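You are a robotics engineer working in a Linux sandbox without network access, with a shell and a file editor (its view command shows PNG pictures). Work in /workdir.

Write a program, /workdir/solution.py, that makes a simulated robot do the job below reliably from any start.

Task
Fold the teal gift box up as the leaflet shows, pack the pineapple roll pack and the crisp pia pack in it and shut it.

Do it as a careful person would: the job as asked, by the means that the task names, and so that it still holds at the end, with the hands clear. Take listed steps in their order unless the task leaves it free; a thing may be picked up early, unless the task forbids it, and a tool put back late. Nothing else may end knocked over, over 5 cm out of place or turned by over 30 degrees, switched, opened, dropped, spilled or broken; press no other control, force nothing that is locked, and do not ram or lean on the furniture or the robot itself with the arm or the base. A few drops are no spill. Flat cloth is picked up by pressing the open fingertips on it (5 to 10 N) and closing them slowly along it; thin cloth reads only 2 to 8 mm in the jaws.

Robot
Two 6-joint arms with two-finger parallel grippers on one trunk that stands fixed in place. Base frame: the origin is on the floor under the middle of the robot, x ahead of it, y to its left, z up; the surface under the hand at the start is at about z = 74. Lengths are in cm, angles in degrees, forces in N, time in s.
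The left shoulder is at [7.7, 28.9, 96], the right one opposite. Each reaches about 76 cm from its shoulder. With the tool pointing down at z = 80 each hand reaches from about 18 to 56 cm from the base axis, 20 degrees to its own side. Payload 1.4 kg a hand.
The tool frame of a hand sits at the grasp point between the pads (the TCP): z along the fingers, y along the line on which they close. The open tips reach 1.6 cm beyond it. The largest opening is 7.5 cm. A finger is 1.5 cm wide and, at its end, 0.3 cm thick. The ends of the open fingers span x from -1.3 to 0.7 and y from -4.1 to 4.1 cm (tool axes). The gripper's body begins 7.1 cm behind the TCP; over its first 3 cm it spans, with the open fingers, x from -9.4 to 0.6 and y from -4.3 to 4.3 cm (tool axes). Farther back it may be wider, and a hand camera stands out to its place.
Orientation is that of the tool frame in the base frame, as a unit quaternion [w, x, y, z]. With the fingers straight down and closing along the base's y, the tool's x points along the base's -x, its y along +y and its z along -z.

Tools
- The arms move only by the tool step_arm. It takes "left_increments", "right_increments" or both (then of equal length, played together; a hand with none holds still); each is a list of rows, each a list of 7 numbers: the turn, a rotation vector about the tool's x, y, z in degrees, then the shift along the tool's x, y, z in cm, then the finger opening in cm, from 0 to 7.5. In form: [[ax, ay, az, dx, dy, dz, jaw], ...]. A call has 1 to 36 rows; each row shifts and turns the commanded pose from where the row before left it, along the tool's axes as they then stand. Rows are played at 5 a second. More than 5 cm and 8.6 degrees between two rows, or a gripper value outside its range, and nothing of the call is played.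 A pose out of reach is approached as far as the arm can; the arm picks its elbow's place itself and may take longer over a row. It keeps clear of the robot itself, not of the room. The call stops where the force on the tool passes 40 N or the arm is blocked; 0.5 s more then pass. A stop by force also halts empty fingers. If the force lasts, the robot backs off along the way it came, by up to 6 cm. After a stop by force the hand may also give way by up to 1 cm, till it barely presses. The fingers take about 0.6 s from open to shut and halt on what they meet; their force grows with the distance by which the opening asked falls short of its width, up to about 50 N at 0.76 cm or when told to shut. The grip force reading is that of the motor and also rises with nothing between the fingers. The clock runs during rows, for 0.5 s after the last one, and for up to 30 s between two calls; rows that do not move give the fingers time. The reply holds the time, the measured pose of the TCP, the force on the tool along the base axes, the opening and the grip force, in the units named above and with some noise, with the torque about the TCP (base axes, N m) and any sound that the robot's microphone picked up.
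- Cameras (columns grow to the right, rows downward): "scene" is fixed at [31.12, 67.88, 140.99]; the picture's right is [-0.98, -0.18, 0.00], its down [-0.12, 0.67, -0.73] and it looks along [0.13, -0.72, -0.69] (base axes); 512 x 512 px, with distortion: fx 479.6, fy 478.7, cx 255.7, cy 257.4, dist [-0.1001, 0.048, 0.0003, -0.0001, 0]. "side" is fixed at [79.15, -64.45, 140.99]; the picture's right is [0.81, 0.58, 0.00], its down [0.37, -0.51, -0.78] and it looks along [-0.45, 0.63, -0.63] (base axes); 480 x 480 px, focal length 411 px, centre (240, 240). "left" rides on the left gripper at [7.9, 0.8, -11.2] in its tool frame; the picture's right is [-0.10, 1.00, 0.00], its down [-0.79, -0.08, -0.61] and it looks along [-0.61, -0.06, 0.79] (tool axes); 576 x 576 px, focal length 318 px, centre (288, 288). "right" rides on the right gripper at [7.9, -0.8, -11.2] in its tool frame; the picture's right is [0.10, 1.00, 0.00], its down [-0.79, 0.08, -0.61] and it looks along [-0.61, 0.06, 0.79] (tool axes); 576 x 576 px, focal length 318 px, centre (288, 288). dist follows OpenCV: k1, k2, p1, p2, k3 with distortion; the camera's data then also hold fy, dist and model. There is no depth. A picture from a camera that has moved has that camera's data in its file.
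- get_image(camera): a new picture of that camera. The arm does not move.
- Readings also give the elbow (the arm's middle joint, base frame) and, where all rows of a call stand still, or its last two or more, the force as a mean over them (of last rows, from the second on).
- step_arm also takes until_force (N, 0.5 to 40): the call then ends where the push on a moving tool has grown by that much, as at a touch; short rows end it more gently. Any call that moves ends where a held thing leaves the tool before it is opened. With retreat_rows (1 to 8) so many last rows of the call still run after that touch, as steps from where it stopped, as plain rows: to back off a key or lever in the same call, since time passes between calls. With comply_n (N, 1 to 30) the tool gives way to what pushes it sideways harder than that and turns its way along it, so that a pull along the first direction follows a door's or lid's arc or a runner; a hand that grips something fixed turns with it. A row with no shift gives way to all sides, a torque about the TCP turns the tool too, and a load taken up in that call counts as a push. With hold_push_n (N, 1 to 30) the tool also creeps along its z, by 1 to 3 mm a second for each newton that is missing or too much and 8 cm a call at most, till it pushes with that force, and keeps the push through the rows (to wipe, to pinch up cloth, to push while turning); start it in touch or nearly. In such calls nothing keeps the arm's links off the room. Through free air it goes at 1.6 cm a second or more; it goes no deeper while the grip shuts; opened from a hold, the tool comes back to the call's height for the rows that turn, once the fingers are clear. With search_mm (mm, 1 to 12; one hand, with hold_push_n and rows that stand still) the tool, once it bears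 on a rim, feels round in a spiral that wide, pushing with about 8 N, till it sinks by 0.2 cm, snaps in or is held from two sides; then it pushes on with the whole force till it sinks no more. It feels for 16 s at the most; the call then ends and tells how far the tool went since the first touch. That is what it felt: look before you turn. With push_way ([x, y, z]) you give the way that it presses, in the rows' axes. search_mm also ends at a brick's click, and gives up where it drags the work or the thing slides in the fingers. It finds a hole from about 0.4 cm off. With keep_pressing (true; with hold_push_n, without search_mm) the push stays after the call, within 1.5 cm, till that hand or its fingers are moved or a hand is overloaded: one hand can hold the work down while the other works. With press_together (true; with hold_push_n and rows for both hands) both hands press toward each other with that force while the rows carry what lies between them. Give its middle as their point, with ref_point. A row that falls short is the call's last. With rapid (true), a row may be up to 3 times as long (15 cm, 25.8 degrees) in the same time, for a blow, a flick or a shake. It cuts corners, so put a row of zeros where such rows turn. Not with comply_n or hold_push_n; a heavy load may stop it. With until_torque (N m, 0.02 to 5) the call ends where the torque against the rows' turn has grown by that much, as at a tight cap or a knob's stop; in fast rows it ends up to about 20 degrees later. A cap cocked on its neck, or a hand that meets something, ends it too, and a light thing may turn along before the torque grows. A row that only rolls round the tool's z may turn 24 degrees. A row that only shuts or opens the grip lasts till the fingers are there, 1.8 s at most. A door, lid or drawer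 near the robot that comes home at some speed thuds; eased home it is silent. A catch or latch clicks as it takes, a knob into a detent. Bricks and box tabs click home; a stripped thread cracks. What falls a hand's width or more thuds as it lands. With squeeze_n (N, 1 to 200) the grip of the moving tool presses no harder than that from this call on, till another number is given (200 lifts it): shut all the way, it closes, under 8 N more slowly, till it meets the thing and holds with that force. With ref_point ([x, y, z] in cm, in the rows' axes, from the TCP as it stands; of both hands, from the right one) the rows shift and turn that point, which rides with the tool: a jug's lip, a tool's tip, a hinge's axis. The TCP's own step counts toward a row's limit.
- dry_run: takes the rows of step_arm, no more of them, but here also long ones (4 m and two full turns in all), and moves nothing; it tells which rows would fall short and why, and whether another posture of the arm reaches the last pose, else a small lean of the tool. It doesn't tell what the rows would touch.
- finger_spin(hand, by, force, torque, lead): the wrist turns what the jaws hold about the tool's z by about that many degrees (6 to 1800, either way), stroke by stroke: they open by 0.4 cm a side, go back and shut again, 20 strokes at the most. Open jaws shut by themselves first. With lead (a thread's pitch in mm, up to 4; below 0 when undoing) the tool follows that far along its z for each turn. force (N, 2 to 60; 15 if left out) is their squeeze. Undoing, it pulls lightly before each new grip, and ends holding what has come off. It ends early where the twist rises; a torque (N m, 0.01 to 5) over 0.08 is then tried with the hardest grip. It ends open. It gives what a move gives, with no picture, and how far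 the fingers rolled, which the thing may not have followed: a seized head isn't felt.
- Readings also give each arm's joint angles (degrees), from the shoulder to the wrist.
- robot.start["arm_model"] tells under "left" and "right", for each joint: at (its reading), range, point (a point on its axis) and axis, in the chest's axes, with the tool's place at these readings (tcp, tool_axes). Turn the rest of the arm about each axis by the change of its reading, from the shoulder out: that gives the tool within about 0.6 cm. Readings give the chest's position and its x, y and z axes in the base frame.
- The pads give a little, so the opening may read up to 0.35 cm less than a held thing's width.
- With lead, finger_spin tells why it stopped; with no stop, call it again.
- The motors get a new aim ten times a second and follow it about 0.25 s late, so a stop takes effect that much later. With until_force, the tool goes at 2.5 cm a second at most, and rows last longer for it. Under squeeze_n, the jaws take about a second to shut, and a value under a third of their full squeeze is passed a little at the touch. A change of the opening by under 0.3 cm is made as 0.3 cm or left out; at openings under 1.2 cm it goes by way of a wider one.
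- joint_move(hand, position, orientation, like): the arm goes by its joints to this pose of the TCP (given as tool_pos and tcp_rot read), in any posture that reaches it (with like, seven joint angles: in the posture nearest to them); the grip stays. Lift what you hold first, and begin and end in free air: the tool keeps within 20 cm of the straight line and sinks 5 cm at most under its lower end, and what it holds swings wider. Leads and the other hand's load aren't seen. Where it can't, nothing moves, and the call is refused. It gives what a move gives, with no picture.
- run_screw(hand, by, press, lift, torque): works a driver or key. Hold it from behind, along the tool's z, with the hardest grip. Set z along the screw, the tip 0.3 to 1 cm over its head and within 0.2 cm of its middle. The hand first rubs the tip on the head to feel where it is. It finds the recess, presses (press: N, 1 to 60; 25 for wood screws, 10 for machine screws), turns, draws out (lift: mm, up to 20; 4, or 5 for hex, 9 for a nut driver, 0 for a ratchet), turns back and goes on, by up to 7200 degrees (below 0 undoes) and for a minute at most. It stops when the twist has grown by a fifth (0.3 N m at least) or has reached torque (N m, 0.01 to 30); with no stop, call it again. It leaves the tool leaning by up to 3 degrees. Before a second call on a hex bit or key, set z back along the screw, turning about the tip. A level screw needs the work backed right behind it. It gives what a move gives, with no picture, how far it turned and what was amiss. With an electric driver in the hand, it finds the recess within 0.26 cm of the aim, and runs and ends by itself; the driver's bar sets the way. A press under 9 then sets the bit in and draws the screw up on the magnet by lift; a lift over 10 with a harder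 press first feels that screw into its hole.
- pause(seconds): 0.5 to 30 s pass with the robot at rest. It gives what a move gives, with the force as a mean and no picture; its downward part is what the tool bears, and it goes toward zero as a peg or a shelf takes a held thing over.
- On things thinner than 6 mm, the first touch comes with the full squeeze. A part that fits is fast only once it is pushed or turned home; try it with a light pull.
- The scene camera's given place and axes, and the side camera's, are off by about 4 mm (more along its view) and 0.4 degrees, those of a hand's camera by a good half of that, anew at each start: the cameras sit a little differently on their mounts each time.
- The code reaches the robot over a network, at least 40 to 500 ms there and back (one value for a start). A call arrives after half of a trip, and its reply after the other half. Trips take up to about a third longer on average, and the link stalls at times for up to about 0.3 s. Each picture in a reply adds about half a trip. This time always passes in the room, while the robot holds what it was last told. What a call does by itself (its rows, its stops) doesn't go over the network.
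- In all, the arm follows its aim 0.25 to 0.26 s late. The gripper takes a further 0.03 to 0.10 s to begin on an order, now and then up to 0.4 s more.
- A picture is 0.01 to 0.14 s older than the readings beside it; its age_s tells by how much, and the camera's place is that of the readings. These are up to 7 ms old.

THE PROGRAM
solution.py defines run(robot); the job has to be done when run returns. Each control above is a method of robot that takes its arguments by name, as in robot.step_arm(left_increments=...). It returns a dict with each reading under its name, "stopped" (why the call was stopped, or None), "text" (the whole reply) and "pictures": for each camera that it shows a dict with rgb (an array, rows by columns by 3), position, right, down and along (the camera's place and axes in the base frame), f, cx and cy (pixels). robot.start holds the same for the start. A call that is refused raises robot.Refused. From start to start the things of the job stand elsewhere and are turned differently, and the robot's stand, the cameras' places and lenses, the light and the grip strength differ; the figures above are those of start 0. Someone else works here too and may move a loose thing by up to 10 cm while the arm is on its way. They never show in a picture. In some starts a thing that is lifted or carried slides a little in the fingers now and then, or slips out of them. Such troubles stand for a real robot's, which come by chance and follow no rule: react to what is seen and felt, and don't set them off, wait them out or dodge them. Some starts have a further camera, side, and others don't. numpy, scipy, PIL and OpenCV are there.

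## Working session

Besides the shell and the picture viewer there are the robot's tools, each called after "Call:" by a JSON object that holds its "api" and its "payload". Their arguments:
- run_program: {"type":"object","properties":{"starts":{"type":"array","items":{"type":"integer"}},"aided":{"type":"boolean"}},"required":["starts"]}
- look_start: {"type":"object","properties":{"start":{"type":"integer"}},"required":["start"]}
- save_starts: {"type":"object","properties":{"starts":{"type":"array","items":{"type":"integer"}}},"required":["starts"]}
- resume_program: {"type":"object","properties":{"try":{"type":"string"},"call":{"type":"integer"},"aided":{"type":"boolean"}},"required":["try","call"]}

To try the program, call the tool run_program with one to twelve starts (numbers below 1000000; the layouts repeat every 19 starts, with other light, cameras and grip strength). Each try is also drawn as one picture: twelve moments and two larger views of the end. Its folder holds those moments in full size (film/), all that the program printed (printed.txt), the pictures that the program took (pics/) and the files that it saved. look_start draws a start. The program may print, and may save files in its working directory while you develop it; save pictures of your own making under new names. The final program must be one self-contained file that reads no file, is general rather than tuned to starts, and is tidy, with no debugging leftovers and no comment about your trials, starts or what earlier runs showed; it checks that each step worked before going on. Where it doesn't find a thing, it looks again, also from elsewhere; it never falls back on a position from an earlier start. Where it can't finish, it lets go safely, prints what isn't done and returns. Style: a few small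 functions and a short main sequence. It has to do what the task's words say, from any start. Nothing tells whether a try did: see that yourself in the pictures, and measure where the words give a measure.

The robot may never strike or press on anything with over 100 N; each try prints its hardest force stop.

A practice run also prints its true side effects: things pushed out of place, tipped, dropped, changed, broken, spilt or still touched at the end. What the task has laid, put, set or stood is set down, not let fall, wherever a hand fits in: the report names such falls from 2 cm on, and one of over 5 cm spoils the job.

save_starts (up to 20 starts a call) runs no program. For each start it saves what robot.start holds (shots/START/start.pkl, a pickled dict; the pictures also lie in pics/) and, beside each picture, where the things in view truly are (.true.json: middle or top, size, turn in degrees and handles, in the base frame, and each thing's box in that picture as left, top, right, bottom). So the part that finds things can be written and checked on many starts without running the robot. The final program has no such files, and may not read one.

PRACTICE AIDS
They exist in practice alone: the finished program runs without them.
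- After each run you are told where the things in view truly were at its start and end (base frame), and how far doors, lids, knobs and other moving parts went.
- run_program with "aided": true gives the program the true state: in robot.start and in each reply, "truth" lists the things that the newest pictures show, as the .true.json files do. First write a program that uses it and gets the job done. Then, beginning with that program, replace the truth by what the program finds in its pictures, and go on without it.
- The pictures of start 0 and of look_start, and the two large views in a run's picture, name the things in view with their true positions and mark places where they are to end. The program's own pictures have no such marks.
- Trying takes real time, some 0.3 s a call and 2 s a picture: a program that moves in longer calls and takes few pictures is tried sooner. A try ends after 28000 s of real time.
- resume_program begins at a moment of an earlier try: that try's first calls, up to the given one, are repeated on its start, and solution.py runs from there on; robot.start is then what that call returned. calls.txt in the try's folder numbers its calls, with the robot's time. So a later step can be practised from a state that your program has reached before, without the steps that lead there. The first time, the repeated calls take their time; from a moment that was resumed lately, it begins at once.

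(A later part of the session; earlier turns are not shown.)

```bash
cd /workdir; grep -H "fill>put_pack.*fit_pack" runs/1[1-3]*/log.txt | grep -c .; grep -H "fill>put_pack.*fit_pack" runs/1[1-3]*/log.txt | grep None | cut -c1-160;  grep -h "fill>put_pack.*fit_pack" runs/13*/log.txt | sed 's/.*fit_pack//' | tr -s ' ' | tr -d '[]' | awk '$2!="None"{printf "%s dx=%.1f z=%s tilt=%s | ",substr($1,1,1),$2-$7,$9,$11}'
```

```text
94
runs/126_start22/log.txt:#565 fill>put_pack:509 fit_pack yellow None true [37.7  4.2 76.6  8.  90. ]
runs/135_start47/log.txt:#515 fill>put_pack:520 fit_pack yellow None true [  38.5   38.    74.9 -180.     0. ]
y dx=0.3 z=82.1 tilt=1. | r dx=0.2 z=82.2 tilt=1. | y dx=-0.4 z=82.2 tilt=1. | r dx=-0.4 z=82.3 tilt=1. | y dx=0.0 z=82.4 tilt=1. | r dx=0.1 z=82.2 tilt=1. | y dx=-0.6 z=82.2 tilt=1. | r dx=-0.8 z=81.9 tilt=4. | y dx=-0.3 z=82.4 tilt=0. | r dx=-0.5 z=82.2 tilt=1. | y dx=0.5 z=82.3 tilt=1. | r dx=0.3 z=82. tilt=1. | y dx=-0.8 z=82.3 tilt=1. | r dx=-0.7 z=82.3 tilt=1. | y dx=-0.3 z=82.3 tilt=1. | r dx=-0.4 z=82.2 tilt=1. | y dx=-0.7 z=82.1 tilt=1. | r dx=-0.8 z=81.9 tilt=2. | y dx=-0.7 z=82.3 tilt=1. | r dx=-0.6 z=82.3 tilt=2. | y dx=-0.4 z=82.2 tilt=1. | r dx=-0.6 z=82.1 tilt=2. | y dx=0.1 z=82.2 tilt=1. | r dx=0.1 z=82.3 tilt=1. | y dx=-0.3 z=82.1 tilt=1. | r dx=-0.2 z=82.3 tilt=2. | y dx=-0.3 z=82.2 tilt=1. | r dx=0.0 z=82.3 tilt=1. | y dx=-0.7 z=82.5 tilt=1. | r dx=-0.6 z=82.4 tilt=1. | y dx=0.0 z=82.4 tilt=1. | r dx=-0.2 z=82.3 tilt=1. | y dx=-0.2 z=82.2 tilt=1. | r dx=-0.3 z=82. tilt=1. | y dx=0.0 z=82.2 tilt=2. | r dx=0.0 z=82.2 tilt=2. | y dx=-0.6 z=82.2 tilt=1. | r dx=-0.5 z=82.2 tilt=2. | y dx=-1.0 z=82.4 tilt=1. | r dx=-1.0 z=82.1 tilt=1. | 
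```

```bash
cd /workdir; wc -l dev/*.py | tail -40; sed -n 1,200p dev/job.py
```

```text
   697 dev/job_123.py
   699 dev/job_126.py
   707 dev/job_134.py
    33 dev/k1.py
    27 dev/k2.py
    13 dev/k3.py
    38 dev/k4.py
    30 dev/k5.py
    17 dev/k6.py
    17 dev/kin.py
    29 dev/kin0.py
     8 dev/kj.py
     6 dev/kload.py
     9 dev/latch.py
  1343 dev/merged_108.py
  1399 dev/merged_126.py
    41 dev/model.py
    78 dev/mot.py
    12 dev/ovl.py
     4 dev/pics.py
    25 dev/rect.py
    20 dev/replay.py
     7 dev/see.py
     9 dev/sh.py
    17 dev/show.py
   375 dev/sight.py
   368 dev/sight_134.py
   208 dev/steps.py
   208 dev/steps_085.py
     3 dev/stub.py
    19 dev/t1.py
    11 dev/t2.py
    11 dev/t3.py
    31 dev/t4.py
    29 dev/t5.py
    13 dev/t6.py
    12 dev/t7.py
    29 dev/t8.py
    61 dev/vis0.py
  9827 total
from sight import *

PACKS = {'yellow': 'pineapple roll pack', 'red': 'crisp pia pack'}
SURVEY = [((-70, 15, -30), (38, 22, 9)), ((-50, 50, -45), (32, 12, 9)), ((-10, 55, -15), (40, 14, 11)),
          ((10, -10, -15), (40, 14, 17)), ((-80, 0, 0), (46, 22, 17)), ((-80, 50, 45), (42, 20, 13))]

EAR_WAYS = {  # x, y, z, heading, pitch, lean
    'back': [(9.7, 12.4, 3.3, -90, 60, 20), (6.3, 12.3, 3.3, -90, 60, 18), (4, 11.5, 3.1, -88, 58, 13), (2.5, 10, 2.8, -77, 53, 9),
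             (2.2, 8.2, 2.7, -65, 50, 5), (2.5, 6.4, 2.5, -55, 50, 5), (3.4, 5.2, 2.2, -45, 50, 5)],
    'front': [(-9, 12.2, 1.3, -90, 48, 22), (-5.6, 12.2, 1.3, -90, 48, 22), (-4, 11.6, 1.8, -90, 48, 18), (-2.9, 10.2, 2.6, -90, 50, 10),
              (-2.6, 8.3, 2.9, -90, 50, 3), (-3, 6.4, 2.7, -90, 50, 0), (-4, 5.1, 2.3, -90, 50, 0)]}
SIDE_RISE = [  # y, z, lean, opening, inward force, upward force
    (17.2, 3.3, 45, 0, .8, .5), (15.8, 5.6, 45, 0, .6, .6), (13.8, 7.5, 42, 3.5, .7, .5), (11.4, 8.8, 42, 6, .8, .2),
    (8.6, 9.3, 42, 6.5, 1, -.2), (6.25, 9.05, 42, 6.5, 1.2, -.8)]
SIDE_CATCH = [(10.6, 12, 45, 7.5, 0, 0), (10.2, 8.3, 45, 7.5, 0, 0), (7.2, 8.5, 45, 7.5, .5, .5), (5.6, 9.3, 44, 7.3, 1.2, .3)]
SIDE_ROLL = [(5.1, 8.3, 38, 6, 1.1, -1.6), (4.25, 7.1, 28, 5.6, .4, -2), (3.8, 5.4, 18, 5.3, -.3, -2.2), (4.15, 3.35, 8, 4.65, 0, -2),
             (4.85, 2.15, 3, 3.9, 0, -1.5), (5.7, 1.6, 0, 3, 0, -1)]
LATCHED = {'outer': 89.6, 'top': 81, 'inner': 98.5, 'front ear': 90, 'back ear': 90}
SPRUNG = {'outer': 51, 'top': 40, 'inner': 70}
WING_WAY = [  # x, y, heading, lean
    (8.6, 11.1, -90, 0), (5.6, 11.1, -90, 0), (3.7, 10.6, -85, 5), (2.6, 9.3, -75, 5),
    (2.4, 7.4, -65, 5), (2.7, 5.6, -55, 5), (3.3, 4.7, -50, 5), (4.15, 4.1, -45, 5)]


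def sided(hand, point, heading, pitch, lean=0, aside=0.):
    """A pose that is given for the left hand, mirrored for the right."""
    return hand_at(np.multiply(point, (1, hand.sign, 1)), attitude(hand.sign * heading, pitch, hand.sign * lean), hand.sign * aside)


def pinch(hand, x, y, slant, off=0.):
    """The tool pose, on the flat blank, that takes a panel by its faces from the hand's side and the blank's end."""
    end, out, cosine, sine = np.sign(x) * EX, hand.sign * EY, np.cos(np.radians(slant)), np.sin(np.radians(slant))
    along, across = -cosine * end - sine * out, cosine * out - sine * end
    return hand_at((x, hand.sign * y, CARD / 2 + off), np.c_[across, np.cross(along, across), along])


def crease(length, angle):
    """The moment in N cm that bends a crease of this length to an angle."""
    return .022 * length * min(angle, .37 * angle + 8.2)


def easiest(hand, options, poses):
    """The first option whose poses the arm reaches with ease, or else the one that it reaches best."""
    return max(options, key=lambda option: min(5, *map(hand.leeway, poses(option))))


def rest_pose(hand):
    return sided(hand, (34, 25, TABLE + 23), -65, 35)


def withdraw(*hands):
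    play({hand: hand.plan(moved(hand.goal, z=max(TABLE + 15 - hand.goal[2, 3], 0)), rest_pose(hand), jaw=[hand.jaw, OPEN], step=4, rest=3)
          for hand in hands}, squeeze_n=200)
    for hand in hands:
        if hand.astray:
            hand.realign()


def clamp(hand, panel, squeeze):
    hand.grip(0, squeeze)
    if not .08 < hand.width < 1:
        raise Trouble(f'the {panel} is not between the fingers')


def back_off(hand):
    """Let go where the hand stands and leave along the fingers."""
    hand.rebase()
    here = hand.goal
    for pose in here, moved(here @ frame(origin=-4 * EZ), z=2):
        with suppress(Trouble):
            hand.move(pose, jaw=min(hand.width + 1.5, OPEN), rest=3)
    with suppress(Trouble):
        withdraw(hand)


def insist(box, task, done, action, *hands, tries=4):
    """Repeat an action of these hands until the pictures show that it has worked."""
    for _ in range(tries):
        if done():
            return
        try:
            action(box, *hands)
        except Trouble as trouble:
            print(f'Trouble while trying to {task}: {trouble}')
            for hand in hands:
                back_off(hand)
            box.look({name: max(angle, -5) for name, angle in box.folds.items() if abs(angle) > 8}, loose=1.5)
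    if not done():
        raise Trouble(f'could not {task}')


def survey(box, *hands):
    """Find the blank, and learn from pictures of it where the hands and cameras truly are."""
    first = [box.view(camera, picture) for camera, picture in box.robot.start['pictures'].items()]
    play({hand: hand.plan(rest_pose(hand), jaw=OPEN, step=4, rest=3) for hand in hands})
    box.photograph()
    for side in box.hands:
        box.mounts[side] = finger_mount([view for view in first + box.views if view.camera == side], box.given_mounts[side])
    box.state[:3] = 38, 0, 0
    box.search(first + box.views, 25, 180)
    box.look(loose=1.5, creep=0, reaches=(40, 25, 16, 10, 6, 4, 3))
    if not box.fits():
        raise Trouble('the blank is not to be seen')
    middle = np.clip(apply(box.pose, 5 * EX)[1], -9, 9)
    for angles, point in SURVEY:
        play({hand: hand.plan(moved(sided(hand, point, *angles), y=middle, z=TABLE), step=4, rest=5) for hand in hands})
        box.look(loose=0, creep=0, reaches=(25, 16, 10, 6, 4, 3), cameras=box.hands)
        box.calibrate_hands()
    box.calibrate_hands(final=True)
    withdraw(*hands)


def seek_pack(box, colour):
    """Where a pack lies on the table. If it does not show, the hands look for it on their sides."""
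    for point in None, (36, 32, 18), (48, 28, 18), (28, 42, 18):
        if point:
            play({hand: hand.plan(moved(sided(hand, point, 0, 15), z=TABLE), step=4, rest=3) for hand in box.hands.values()})
        box.photograph()
        pack = find_pack(box.views, colour)
        if pack is not None:
            return pack
    raise Trouble(f'the {PACKS[colour]} is not to be seen')


def pack_grip(pack, height, pitch=31, lean=0):
    return pack @ hand_at((np.interp(pitch, (-20, 0), (1.5, -1.4)), 0, height), attitude(0, pitch, lean))


def holds_pack(hand):
    return hand.squeeze > .4 and hand.width > 3.8


def grip_gently(hand, colour):
    """The soft pack takes the lightest squeeze. The brittle one is held by width, as a squeeze overshoots on it."""
    for width in 5.1, 5:
        hand.grip(5.8, rest=2)
        if colour == 'yellow':
            hand.grip(0, 1.3)
        else:  # the fingers go by whole millimetres, and would go on if they then stood wider than asked
            hand.grip(hand.width - round(hand.width - width, 1) + .038, rest=2)
        if holds_pack(hand):
            return True
    return False


def take_pack(box, hand, colour, pack, leans):
    """Grip a pack across its width, at the first pitch and lean that the arm reaches. Gives the tool's pose on the pack."""
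    for _ in range(4):
        grips = [(end, lean) for lean in leans for end in (pack, pack @ frame(turn(EZ, 180)))]
        pack, lean = easiest(hand, grips, lambda grip: [pack_grip(grip[0], z, *grip[1]) for z in (.5, 9)])
        hand.move(moved(hand.goal, z=max(TABLE + 10 - hand.goal[2, 3], 0)), pack_grip(pack, 10, *lean), pack_grip(pack, 4, *lean), jaw=OPEN, squeeze=200)
        hand.settle(.2, 2)
        box.photograph([hand.side])
        seen = fit_pack(box.views, colour, pack)
        if seen is not None and gap(seen, pack)[0] < 2 and gap(seen, pack)[1] < 15:
            hand.move(pack_grip(seen, 3.5, *lean), pack_grip(seen, .5, *lean), step=1.5)
            hand.settle(.3, 1)
            if grip_gently(hand, colour):
                return hand_at(apply(np.linalg.inv(seen), hand.tip()) * (1, 0, 1), attitude(0, *lean))
            hand.grip(OPEN)
        hand.move(pack_grip(pack, 12, *lean))
        pack = seek_pack(box, colour)
    raise Trouble(f'cannot grip the {PACKS[colour]}')


def park_packs(box, left, right):
    """Lay the packs to either side, out of the way of the folding."""
    packs = {colour: seek_pack(box, colour) for colour in PACKS}
    for hand, colour in zip((right, left), sorted(packs, key=lambda colour: packs[colour][1, 3])):
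        spot = place(38, 40 * hand.sign, 0)

        def parked():
            packs[colour] = seek_pack(box, colour)
            return gap(packs[colour], spot)[0] < 2.5 and abs(packs[colour][1, 0]) < .4

        def park(box, hand):
            grasp = take_pack(box, hand, colour, packs[colour], [(pitch, lean) for lean in (0, 12, -12) for pitch in (31, 15, 42, 0, -10, -20)])
            hand.move(moved(hand.goal, z=1.4), moved(spot @ grasp, z=1.4))
            hand.move(moved(spot @ grasp, z=-.1), step=.5, push=-EZ)
            hand.grip(OPEN)
            withdraw(hand)

        insist(box, f'lay the {PACKS[colour]} aside', parked, park, hand)


def shift_blank(box, *hands):
    """Draw the flat blank square before the robot, with the fingertips as pegs in the notches behind the back ears."""
    def peg(hand, pose, y, z):
        point = apply(pose, (12.3 + .4 * (y - 9), hand.sign * y, z))
        ahead, aside, _ = point - hand.pivots[0]
        return hand_at(point, attitude(np.degrees(np.arctan2(aside, ahead)), np.interp(np.hypot(ahead, aside), (38, 60), (22, 46))))

    def skim(hand, pose, y):
        """A fingertip that is pushed ahead would dig in, so it goes a little higher."""
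        way = (peg(hand, pose, y, 0) - hand.goal)[:2, 3]
        ahead = way @ hand.goal[:2, 2] / np.linalg.norm(way) / np.linalg.norm(hand.goal[:2, 2])
        return hand.plan(peg(hand, pose, y, lift[hand] + .35 * max(ahead, 0)), step=.7)

    play({hand: hand.plan(peg(hand, box.pose, 11, 8), jaw=0, rest=3) for hand in hands})
    box.look()
```

```bash
cd /workdir; cat dev/core.py
```

```text
import re
from contextlib import suppress

import cv2
import numpy as np
from scipy.optimize import lsq_linear
from scipy.spatial.transform import Rotation

TABLE = 74.0
JOINTS = [0, 1, 3, 4, 5, 6]
STICTION = np.array([.42, .95, .88, .9, .7, .75])
SAG = np.array([0, -.15, -.17, 0, 0, 0])
STIFFNESS = np.array([75, 75, 75, 11, 10, 10.])
DOWN = np.diag([-1., 1, -1])
TIP = np.array([.6, 0, 1.3])
BULK = np.array([(7.9, 0, -11.2, 19.4), (0, 0, 0, 20.8)]  # points of the hand, each with the least x that clears the trunk
                + [(x, y, z, least) for x, z, least in ((0, 1, 17), (0, -7, 18.9), (-9.4, -8, 18.9)) for y in (-4.2, 4.2)])
OPEN = 7.5
EX, EY, EZ = np.eye(3)


class Trouble(Exception):
    """A step cannot be carried on."""


def turn(axis, degrees):
    return cv2.Rodrigues(np.radians(degrees) * np.asarray(axis, float))[0]


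def turn_vector(rotation):
    return np.degrees(Rotation.from_matrix(rotation).as_rotvec())


def frame(rotation=np.eye(3), origin=(0, 0, 0)):
    pose = np.eye(4)
    pose[:3, :3], pose[:3, 3] = rotation, origin
    return pose


def moved(pose, x=0., y=0., z=0.):
    return frame(origin=(x, y, z)) @ pose


def apply(pose, points):
    return np.asarray(points, float) @ pose[:3, :3].T + pose[:3, 3]


def gap(a, b):
    """Distance and angle between two poses."""
    cosine = (np.trace(a[:3, :3].T @ b[:3, :3]) - 1) / 2
    return np.linalg.norm(a[:3, 3] - b[:3, 3]), np.degrees(np.arccos(np.clip(cosine, -1, 1)))


def blend(a, b, share):
    twist = turn_vector(a[:3, :3].T @ b[:3, :3])
    return frame(a[:3, :3] @ turn(twist, share), a[:3, 3] + share * (b[:3, 3] - a[:3, 3]))


def attitude(heading, pitch=25, lean=0):
    """Fingers down, tilted to point along the heading by pitch and to its left by lean."""
    return turn(EZ, heading) @ turn(EX, lean) @ turn(EY, -pitch) @ DOWN


def hand_at(point, rotation, aside=0.):
    """The tool pose that puts the fingertip, or a point aside of it, at a point."""
    return frame(rotation, np.asarray(point, float) - rotation @ (TIP + aside * EY))


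class Arm:
    """Kinematics of one arm, its calibration and what it was last told."""

    def __init__(self, start, side):
        chest, model = np.array(start['chest position']), start['arm_model'][side]
        self.side, self.sign = side, 1 if side == 'left' else -1
        self.zero = np.array(model['at'])[JOINTS]
        self.low, self.high = (np.array(model['range'])[JOINTS] + [3, -3]).T
        self.low[2] = 22
        self.pivots = np.array(model['point'])[JOINTS] + chest
        axes = np.array(model['axis'])[JOINTS]
        self.axes = axes / np.linalg.norm(axes, axis=1)[:, None]
        self.home = frame(Rotation.from_matrix(np.array(model['tool_axes']).T).as_matrix(), model['tcp'] + chest)
        self.error, self.levelled = np.zeros(9), 0.
        self.jaw = OPEN
        self.read(start)
        self.sent = self.reading
        self.rebase()

    def chain(self, joints):
        link, axes, pivots = np.eye(4), [], []
        for axis, pivot, angle in zip(self.axes, self.pivots, joints - self.zero):
            axes.append(link[:3, :3] @ axis)
            pivots.append(apply(link, pivot))
            rotation = turn(axis, angle)
            link = link @ frame(rotation, pivot - rotation @ pivot)
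        return link @ self.home, np.array(axes), np.array(pivots)

    def invert(self, pose, joints, offset=0):
        limits = np.array([self.low, self.high]) + offset
        joints = np.clip(joints, *limits)
        for stride in 30 * .8 ** np.arange(25):
            now, axes, pivots = self.chain(joints)
            miss = np.r_[pose[:3, 3] - now[:3, 3], 7 * np.radians(turn_vector(pose[:3, :3] @ now[:3, :3].T))]
            if np.linalg.norm(miss) < .005:
                break
            slope = np.r_[np.cross(axes, now[:3, 3] - pivots).T, 7 * axes.T]
            joints = joints + lsq_linear(np.radians(slope), miss, np.clip(limits - joints, -stride, stride), 'bvls').x
        return joints, np.linalg.norm(miss)

    def droop(self, joints):
        """How far the hand's weight bends the wrist beyond its reading."""
        pose, axes, pivots = self.chain(joints)
        return .09 * np.cross(apply(pose, (-2, 0, -14)) - pivots[3], -EZ) @ axes[3] * np.eye(6)[3]

    def true_pose(self, joints=None, error=None):
        joints = self.joints if joints is None else joints
        error = self.error if error is None else error
        return frame(origin=error[6:]) @ self.chain(joints + error[:6] + self.droop(joints))[0]

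    def solve(self, pose, near):
        """The joint readings at which the tool truly has this pose, and by how much they miss it."""
        offset = self.error[:6] + self.droop(near)
        joints, miss = self.invert(frame(origin=-self.error[6:]) @ pose, near + offset, offset)
        return joints - self.error[:6] - self.droop(joints - offset), miss

    def leeway(self, pose):
        """The degrees left to the nearest joint's stop at a pose; below zero where it is out of reach or too near the trunk."""
        joints, miss = self.solve(pose, self.solve(pose, self.zero)[0])
        return min(*joints - self.low, *self.high - joints, 4 * self.room(joints)) - 8 * miss

    def room(self, joints):
        """How far hand, camera and wrist stay clear of the trunk."""
        pose, _, pivots = self.chain(joints)
        x, y, z = apply(pose, BULK[:, :3]).T
        return min(*x - BULK[:, 3] + np.maximum(np.abs(y) - 46, 0) + 4.8 * (z > 88.5), pivots[3, 0] - 19.9)

    def read(self, reply):
        w, x, y, z = reply[self.side + '_tcp_rot']
        self.reading = frame(Rotation.from_quat([x, y, z, w]).as_matrix(), reply[self.side + '_tool_pos'])
        self.joints = self.invert(self.reading, np.array(reply[self.side + '_joint angles'])[JOINTS])[0]
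        self.width, self.squeeze = reply[self.side + '_width'], reply[self.side + '_gripper_force']

    def rebase(self):
        """Carry on from where the arm stands."""
        self.aim, self.goal = self.joints, self.true_pose()
        self.drag, self.trim, self.push = np.zeros(6), np.zeros(6), np.zeros(3)

    def order(self):
        """The pose to command so that the soft joints come to their aim against friction and load."""
        pose, axes, pivots = self.chain(self.aim)
        torque = np.cross(axes, (apply(pose, TIP) - pivots) / 100) @ self.push
        joints = self.aim + self.drag + self.trim + SAG + np.degrees(torque / STIFFNESS)
        return moved(self.chain(joints)[0], x=max(-self.room(joints), 0))

    def orders(self, count=1):
        return count * [(self.order(), float(self.jaw))]

    def rows(self, pose, jaw):
        """Rows from the last commanded pose to this one."""
        start, self.sent = self.sent, pose
        distance, angle = gap(start, pose)
        count = int(max(distance / 4.8, angle / 8.3)) + 1
        twist, shift = turn_vector(start[:3, :3].T @ pose[:3, :3]) / count, (pose[:3, 3] - start[:3, 3]) / count
        return [[*twist.tolist(), *(shift @ start[:3, :3] @ turn(twist, i)).tolist(), jaw] for i in range(count)]

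    def links(self):
        """Points along the arm from the shoulder to the wrist."""
        pivots = self.chain(self.joints)[2]
        return np.vstack([np.linspace(pivots[i], pivots[i + 1], 7) for i in (1, 2)])

    def tip(self, aside=0.):
        return apply(self.true_pose(), TIP + aside * EY)

    def lag(self):
        return np.linalg.norm(self.tip() - apply(self.true_pose(self.aim), TIP))

    def level(self, height):
        """Correct the calibration by a touch: the fingertip stands at this height."""
        total = np.clip(self.levelled + height - self.tip()[2], -.35, .35)
        self.error[8] += total - self.levelled
        self.levelled = total
        self.goal = self.true_pose(self.aim)


class Hand(Arm):
    """An arm that moves."""

    def __init__(self, robot, side, other=None):
        super().__init__(robot.start, side)
        self.robot, self.clicks, self.astray = robot, 0, False
        self.other = other or Hand(robot, 'right' if side == 'left' else 'left', self)

    def plan(self, *poses, jaw=None, push=(0, 0, 0), step=3., swing=7., rest=1):
        """Orders through the poses, with an opening and a force to exert: one for all poses or one for each."""
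        pushes = np.broadcast_to(np.asarray(push, float), (len(poses), 3))
        jaws = np.broadcast_to(self.jaw if jaw is None else jaw, len(poses))
        way, aim, goal, force, opening = [], self.aim, self.goal, self.push, jaws[0]
        for pose, wanted, width in zip(poses, pushes, jaws):
            distance, angle = gap(goal, pose)
            travel = np.abs(self.solve(pose, aim)[0] - aim).max()
            count = int(max(distance / step, angle / swing, travel / step / 3.5, np.linalg.norm(wanted - force) / (4 if wanted.any() else 9))) + 1
            for share in np.arange(1, count + 1) / count:
                aim, miss = self.solve(blend(goal, pose, share), aim)
                if miss > 6:
                    raise Trouble(f'the {self.side} hand cannot reach {np.round(pose[:3, 3])}')
                way.append((aim, force + share * (wanted - force), opening + share * (width - opening)))
            goal, force, opening = pose, wanted, width
        self.goal, orders = goal, []
        for aim, self.push, self.jaw in way:
            self.drag = np.clip(self.drag + 10 * (aim - self.aim), -STICTION, STICTION)
            self.aim, self.trim = aim, self.trim * .7
            orders += self.orders()
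        return orders + self.orders(rest)

    def move(self, *poses, squeeze=None, **how):
        play({self: self.plan(*poses, **how)}, **({'squeeze_n': squeeze} if squeeze else {}))

    def settle(self, within=.15, tries=3, limit=2.):
        """Correct what friction and load have left of the way to the goal."""
        for _ in range(tries):
            if self.lag() < within:
                break
            if self.lag() > 5:
                raise Trouble(f'the {self.side} hand is caught')
            miss = self.aim - self.joints
            off = np.abs(miss) > [.08, .1, .1, .2, .2, .3]
            onward = miss * self.drag > .5 * np.abs(miss) * STICTION
            self.trim = np.clip(self.trim + off * miss * np.where(onward, 1, .4), -limit * 20 / STIFFNESS ** .6, limit * 20 / STIFFNESS ** .6)
            self.drag = np.where(off, np.sign(miss) * STICTION, self.drag)
            play({self: self.orders(2)})

    def grip(self, jaw, squeeze=200, rest=4):
        self.jaw = jaw
        play({self: self.orders(rest)}, squeeze_n=squeeze)

    def realign(self):
        """A row that falls short shifts the pose from which the rows count. This sets it again, in free air."""
        self.sent = self.order()
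        x, y, z, w = Rotation.from_matrix(self.sent[:3, :3]).as_quat()
        with suppress(self.robot.Refused):
            self.read(self.robot.joint_move(hand=self.side, position=self.sent[:3, 3].tolist(), orientation=[w, x, y, z],
                                            like=np.insert(self.aim, 2, 0).tolist()))
            self.astray = False


def play(plans, **options):
    """Play the orders of one hand or of both together."""
    robot, done, length = next(iter(plans)).robot, 0, max(map(len, plans.values()))
    while done < length:
        rows, owners, before = {hand: [] for hand in plans}, [], {hand: hand.sent for hand in plans}
        while done < length and len(owners) < 33:
            new = {hand: hand.rows(*orders[min(done, len(orders) - 1)]) for hand, orders in plans.items()}
            count = max(map(len, new.values()))
            for hand in plans:
                rows[hand] += new[hand] + (count - len(new[hand])) * [[0.] * 6 + new[hand][-1][6:]]
            done += 1
            owners += count * [done]
        try:
            reply = robot.step_arm(**{hand.side + '_increments': rows[hand] for hand in plans}, **options)
        except robot.Refused as refusal:
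            for hand in plans:
                hand.sent = before[hand]
            raise Trouble(str(refusal))
        lost = re.search(r'row (\d+).*held thing left', reply['stopped'] or '')
        short = re.search(r'short by ([\d.]+) cm and ([\d.]+) degrees', reply['text'])
        for hand in plans:
            hand.read(reply)
            hand.astray |= bool(short)
            if reply['stopped']:
                hand.sent = hand.reading
        hand.clicks = hand.other.clicks = hand.clicks + reply['text'].count('click')
        if reply['stopped'] and hand.other not in plans:
            hand.other.read(reply)
            hand.other.sent = hand.other.reading
            play({hand.other: hand.other.orders()})
        if lost:
            done = owners[int(lost[1]) - 1]
        elif reply['stopped'] or short and (float(short[1]) > .3 or float(short[2]) > 8):
            raise Trouble(reply['stopped'] or f'the arm fell {short[0]}')
```

```bash
cd /workdir; sed -n 490,720p dev/job.py
```

```text
    for squeeze, lean in (32, 15), (30, 20), (26, 24), (40, 26):
        if hand.clicks < 2:
            press_tabs(box, hand, squeeze, lean)
    withdraw(hand)
    let_slip(box, helper)
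    box.look(of_side(hand, LATCHED if hand.clicks else SPRUNG))


def fold_sides(box, left, right):
    for hand, helper in (left, right), (right, left):
        carry(box, left, 42.5, (2.2, 6))
        hand.clicks = helper.clicks = 0
        insist(box, f'latch the {hand.side} side', lambda: hand.clicks > 1, roll_side, hand, helper, tries=3)
        box.fix(of_side(hand, LATCHED))
    box.fix({'front': 89.5, 'back': 89.6})


def put_pack(box, colour, level):
    """Set a pack down in the box, lengthwise and against the back wall, which leaves room for the tuck flap."""
    def at(x, y, z):
        return box.pose @ moved(grasp, x, hand.sign * y, z)

    pack = seek_pack(box, colour)
    hand = box.hands['left' if pack[1, 3] > box['y'] else 'right']
    grasp = take_pack(box, hand, colour, pack, [(31, 0), (24, 0)])
    if not box.holds(hand.goal):
        hand.move(moved(hand.goal, z=2), at(-2, 18, 3), at(-2, 16, 8.5), at(-2, 4, 8.5), step=2.5, rest=0)
    hand.move(at(-.6, 0, 7.6), step=2.5)
    hand.settle(.2, 2)
    box.look()
    held = fit_pack(box.views, colour, hand.true_pose() @ np.linalg.inv(grasp), freedom=[0])
    if held is not None:
        grasp = blend(grasp, np.linalg.inv(held) @ hand.true_pose(), .6)
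    elif not holds_pack(hand):
        raise Trouble(f'the {PACKS[colour]} has slipped out of the fingers')
    hand.move(at(.1, 0, 7.2), at(.1, 0, level + 1.3), step=1)
    hand.move(at(.8, 0, level + .3), at(.8, 0, level - .1), step=.4, push=[EX, EX - EZ])
    hand.settle(.4, 1)
    hand.grip(6.4)
    hand.move(at(.4, 0, 7), at(-3, 0, 11), at(-3, 16, 13))
    withdraw(hand)
    box.look()


def fill(box, left, right):
    def packed():
        pack = fit_pack(box.views, colour, moved(box.pose, z=level), least=.3)
        return pack is not None and gap(pack, moved(box.pose, z=level))[0] < 2.6

    carry(box, left, 40.4)
    box.filled = True
    for colour, level in zip(PACKS, (CARD, CARD + 1.8)):
        insist(box, f'put the {PACKS[colour]} in', packed, lambda box, *hands: put_pack(box, colour, level), left, right)


def on_tuck(box, grip, lid, tuck):
    """The pose of a grip on the tuck flap. The hand follows the flap's turn only as far as the wrist allows."""
    def at(lid, tuck):
        return box.pose @ panel_pose('tuck', {'back': 89.6, 'lid': lid, 'tuck': tuck}) @ grip

    return hand_at(apply(at(lid, tuck), TIP), at(0, min(lid + tuck, 105))[:3, :3])


def hold_tuck(box, hand, x, y, slant, jaw):
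    """Pinch the top of the lid and press the box to the table with it."""
    def at(aside, slant):
        return on_tuck(box, pinch(hand, x, y + aside, slant), box['lid'], box['tuck'])

    hand.move(moved(at(13, 50), x=-4), at(6, min(slant, 70)), jaw=jaw, squeeze=200, rest=3)
    hand.settle(.4, 1)
    hand.move(at(0, slant), step=1.5)
    hand.settle(.3, 1)
    clamp(hand, 'tuck flap', 50)
    hand.move(moved(hand.goal, z=-.1), push=-4 * EZ, rest=3)
    box.look()


def sweep_wing(box, hand, helper):
    """Push a wing in and hold it far over, so that it stays in."""
    def at(x, y, heading, lean):
        return box.pose @ sided(hand, (x, y, 11.8), heading, 57, lean)

    hold_tuck(box, helper, 25.4, 4.3, 50, jaw=5)
    way = [at(*stop) for stop in WING_WAY]
    forces = [crease(10.7, angle) / 4 * turn(EZ, hand.sign * angle) @ -EX for angle in (0, 10, 35, 60, 90, 120, 138, 155)]
    hand.move(at(3, 17, -90, 0), at(8.6, 15.5, -90, 0), way[0], jaw=0, squeeze=200)
    hand.settle(.3, 1)
    hand.move(*way[:5], push=forces[:5], step=1)
    hand.settle(.3, 1)
    hand.move(*way[5:], push=forces[5:], step=1)
    hand.settle(.2, 2)
    box.robot.pause(seconds=15)
    hand.move(*way[6:3:-1], at(-.5, 8, -70, 5), at(-1, 15, -80, 0), step=1)
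    withdraw(hand)
    let_slip(box, helper)
    box.look({hand.side + ' wing': 92})
    box.measure(hand.side + ' wing')


def fold_wings(box, left, right):
    for hand, helper in (right, left), (left, right):
        insist(box, f'fold the {hand.side} wing in', lambda: box[hand.side + ' wing'] > 83, sweep_wing, hand, helper, tries=3)


def bend_tuck(box, hand, lid):
    """Hold the lid at an angle by its tuck flap, and turn the flap until it points below level."""
    way, grip = np.linspace((box['lid'], box['tuck']), (lid, 105 - lid), 11), (26.2, 4.8, 77)
    hold_tuck(box, hand, *grip, jaw=3.4)
    hand.move(*[moved(on_tuck(box, pinch(hand, *grip), *stop), z=-.1) for stop in way[1:]], push=-2.5 * EZ, step=2, rest=3)
    hand.settle(.3, 1)
    box.robot.pause(seconds=5)


def lid_point(panel, x, lid, tuck=0, off=.1):
    return apply(panel_pose(panel, {'back': 89.6, 'lid': lid, 'tuck': tuck}), (x, 2, -off))


def tucked(box):
    return box['lid'] > 63 and box['tuck'] > 74


def back_up(box, hand):
    """Set the fingertips against the back of the box, so that it cannot slide away."""
    def at(x, y, z):
        return box.pose @ sided(hand, (x, y, z), -87, 48, -16)

    hand.move(at(8.5, 17, 9), at(8.5, 1.2, 3.3), jaw=0, squeeze=200)
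    hand.move(at(6.3, 1.2, 3.3), step=.5)
    hand.settle(.5, 1)
    box.look()


def astride(box, lid, tuck, jaw=4.4, off=.1):
    """The pose with one fingertip on the tuck flap and the other behind the lid."""
    point = lid_point('tuck', np.interp(tuck, (90, 112), (27.2, 26.9)), lid, tuck, off)
    return box.pose @ hand_at(point, attitude(-90, 52, np.interp(lid, (12, 69), (-8, 29))), -jaw / 2)


def catch_tuck(box, hand, helper):
    """Set a fingertip on the tuck flap. If that still points upward, the helper bends it for the finger. Gives both angles."""
    box.measure('tuck')
    lid, tuck = box['lid'], box['tuck']
    upward = lid + tuck < 88
    if upward:
        lid, tuck = 1 + lid / 3, 103 - lid / 3
        bend_tuck(box, helper, lid)
    hand.move(moved(astride(box, lid, tuck, 5.8, 2), -3, 13, 2), astride(box, lid, tuck, 5.8, 1.2), jaw=5.8, squeeze=200, step=2)
    hand.settle(.25, 2)
    if upward:
        hand.move(astride(box, lid, tuck, 5.8, -.1), step=.4, push=(.8, 0, -3), rest=3)
        helper.move(moved(helper.goal, z=.5), jaw=1.6, rest=3)
        helper.move(helper.goal @ frame(origin=-5 * EZ), step=.7)
        withdraw(helper)
        return lid, tuck
    hand.move(astride(box, lid, tuck, 5.8), astride(box, lid + 8, tuck + 5, 5.8), step=.4, push=-EZ, rest=3)
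    return lid + 8, tuck + 5


def guide_tuck(box, hand, helper):
    """Lower the lid between two fingertips: one on the lid, and one that holds the tuck flap in behind the front wall."""
    lid, tuck = catch_tuck(box, hand, helper)
    stages = [(lid + 10, 117)] + [stage for stage in ((35, 117), (54, 117), (69, 114)) if stage[0] > lid + 10]
    for number, stage in enumerate(stages):
        if stage[0] > 42 and helper.jaw:
            back_up(box, helper)
        way, jaws = np.linspace((lid, tuck), stage, 4)[1:], [hand.jaw, min(hand.jaw, 5), 4.4]
        lid, tuck = stage
        hand.move(*[astride(box, *stop, jaw) for stop, jaw in zip(way, jaws)], jaw=jaws,
                  push=[-3 * turn(EY, -.7 * angle) @ EZ for angle in way[:, 0]], step=.4, rest=3)
        hand.settle(.35, 2)
        if number == 0:
            box.robot.pause(seconds=15)
        box.look({'lid': lid, 'tuck': tuck})
        sprung = box.best_cover(tuck=range(40, 76, 5))[0] > box.best_cover(tuck=range(95, 131, 5))[0] + 1
        if sprung or box['tuck'] < 80 or abs(box['lid'] - lid) > 22:
            raise Trouble('the tuck flap has slipped from the finger')


def shut_lid(box, hand, helper):
    """Lead the tuck flap in and press the lid home."""
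    def at(lid, lean=-10, jaw=6., off=.1):
        return box.pose @ hand_at(lid_point('lid', 19.3, lid, off=off), attitude(-90, 52, lean), jaw / 2)

    box.look()
    box.look(box.best_cover(lid=range(0, 97, 6), tuck=range(0, 109, 12))[1])
    if tucked(box):
        hand.move(*[at(min(box['lid'], 90), -20, off=off) for off in (6, 1)], jaw=6, squeeze=200)
    else:
        guide_tuck(box, hand, helper)
        hand.move(at(73, 20, 4.4), at(78, 7, 5.2), jaw=[4.4, 5.2], push=-3 * EZ, step=.3, swing=3, rest=3)
        box.look({'lid': 77, 'tuck': 95})
    if tucked(box):
        hand.move(at(np.clip(box['lid'], 84, 90), -5), at(91), jaw=6, push=[-5 * EZ, -8 * EZ], step=.4, swing=3)
        hand.settle(.2, 1)
        box.robot.pause(seconds=20)
    hand.move(moved(hand.goal, z=2), moved(hand.goal, z=7), step=1)
    helper.move(moved(helper.goal, x=2), moved(helper.goal, 2, 14 * helper.sign, 5))
    withdraw(hand, helper)
    box.look({'lid': 88, 'tuck': 90} if tucked(box) else {'lid': 50, 'tuck': 62})


def close_box(box, left, right):
    insist(box, 'shut the lid', lambda: box['lid'] > 86, shut_lid, left, right, tries=3)


STEPS = [(survey, 'find the blank'), (park_packs, 'lay the packs aside'), (set_up, 'slide the blank into place'),
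         (lift_flaps, 'lift the flaps'), (raise_walls, 'stand the front and back walls up'), (fold_ears, 'fold the ears in'),
         (fold_sides, 'roll the sides over'), (fill, 'put the packs in'), (fold_wings, 'fold the wings in'), (close_box, 'shut the box')]


def run(robot):
    left = Hand(robot, 'left')
    hands = left, left.other
    box = Box(robot, hands)
    for number, (step, _) in enumerate(STEPS):
        try:
            step(box, *hands)
        except (Trouble, robot.Refused) as trouble:
            for hand in hands:
                back_off(hand)
            print(f'Stopped: {trouble}. Not done:', ', '.join(task for _, task in STEPS[number:]))
            return
    print('The box is folded, packed and shut.')
```

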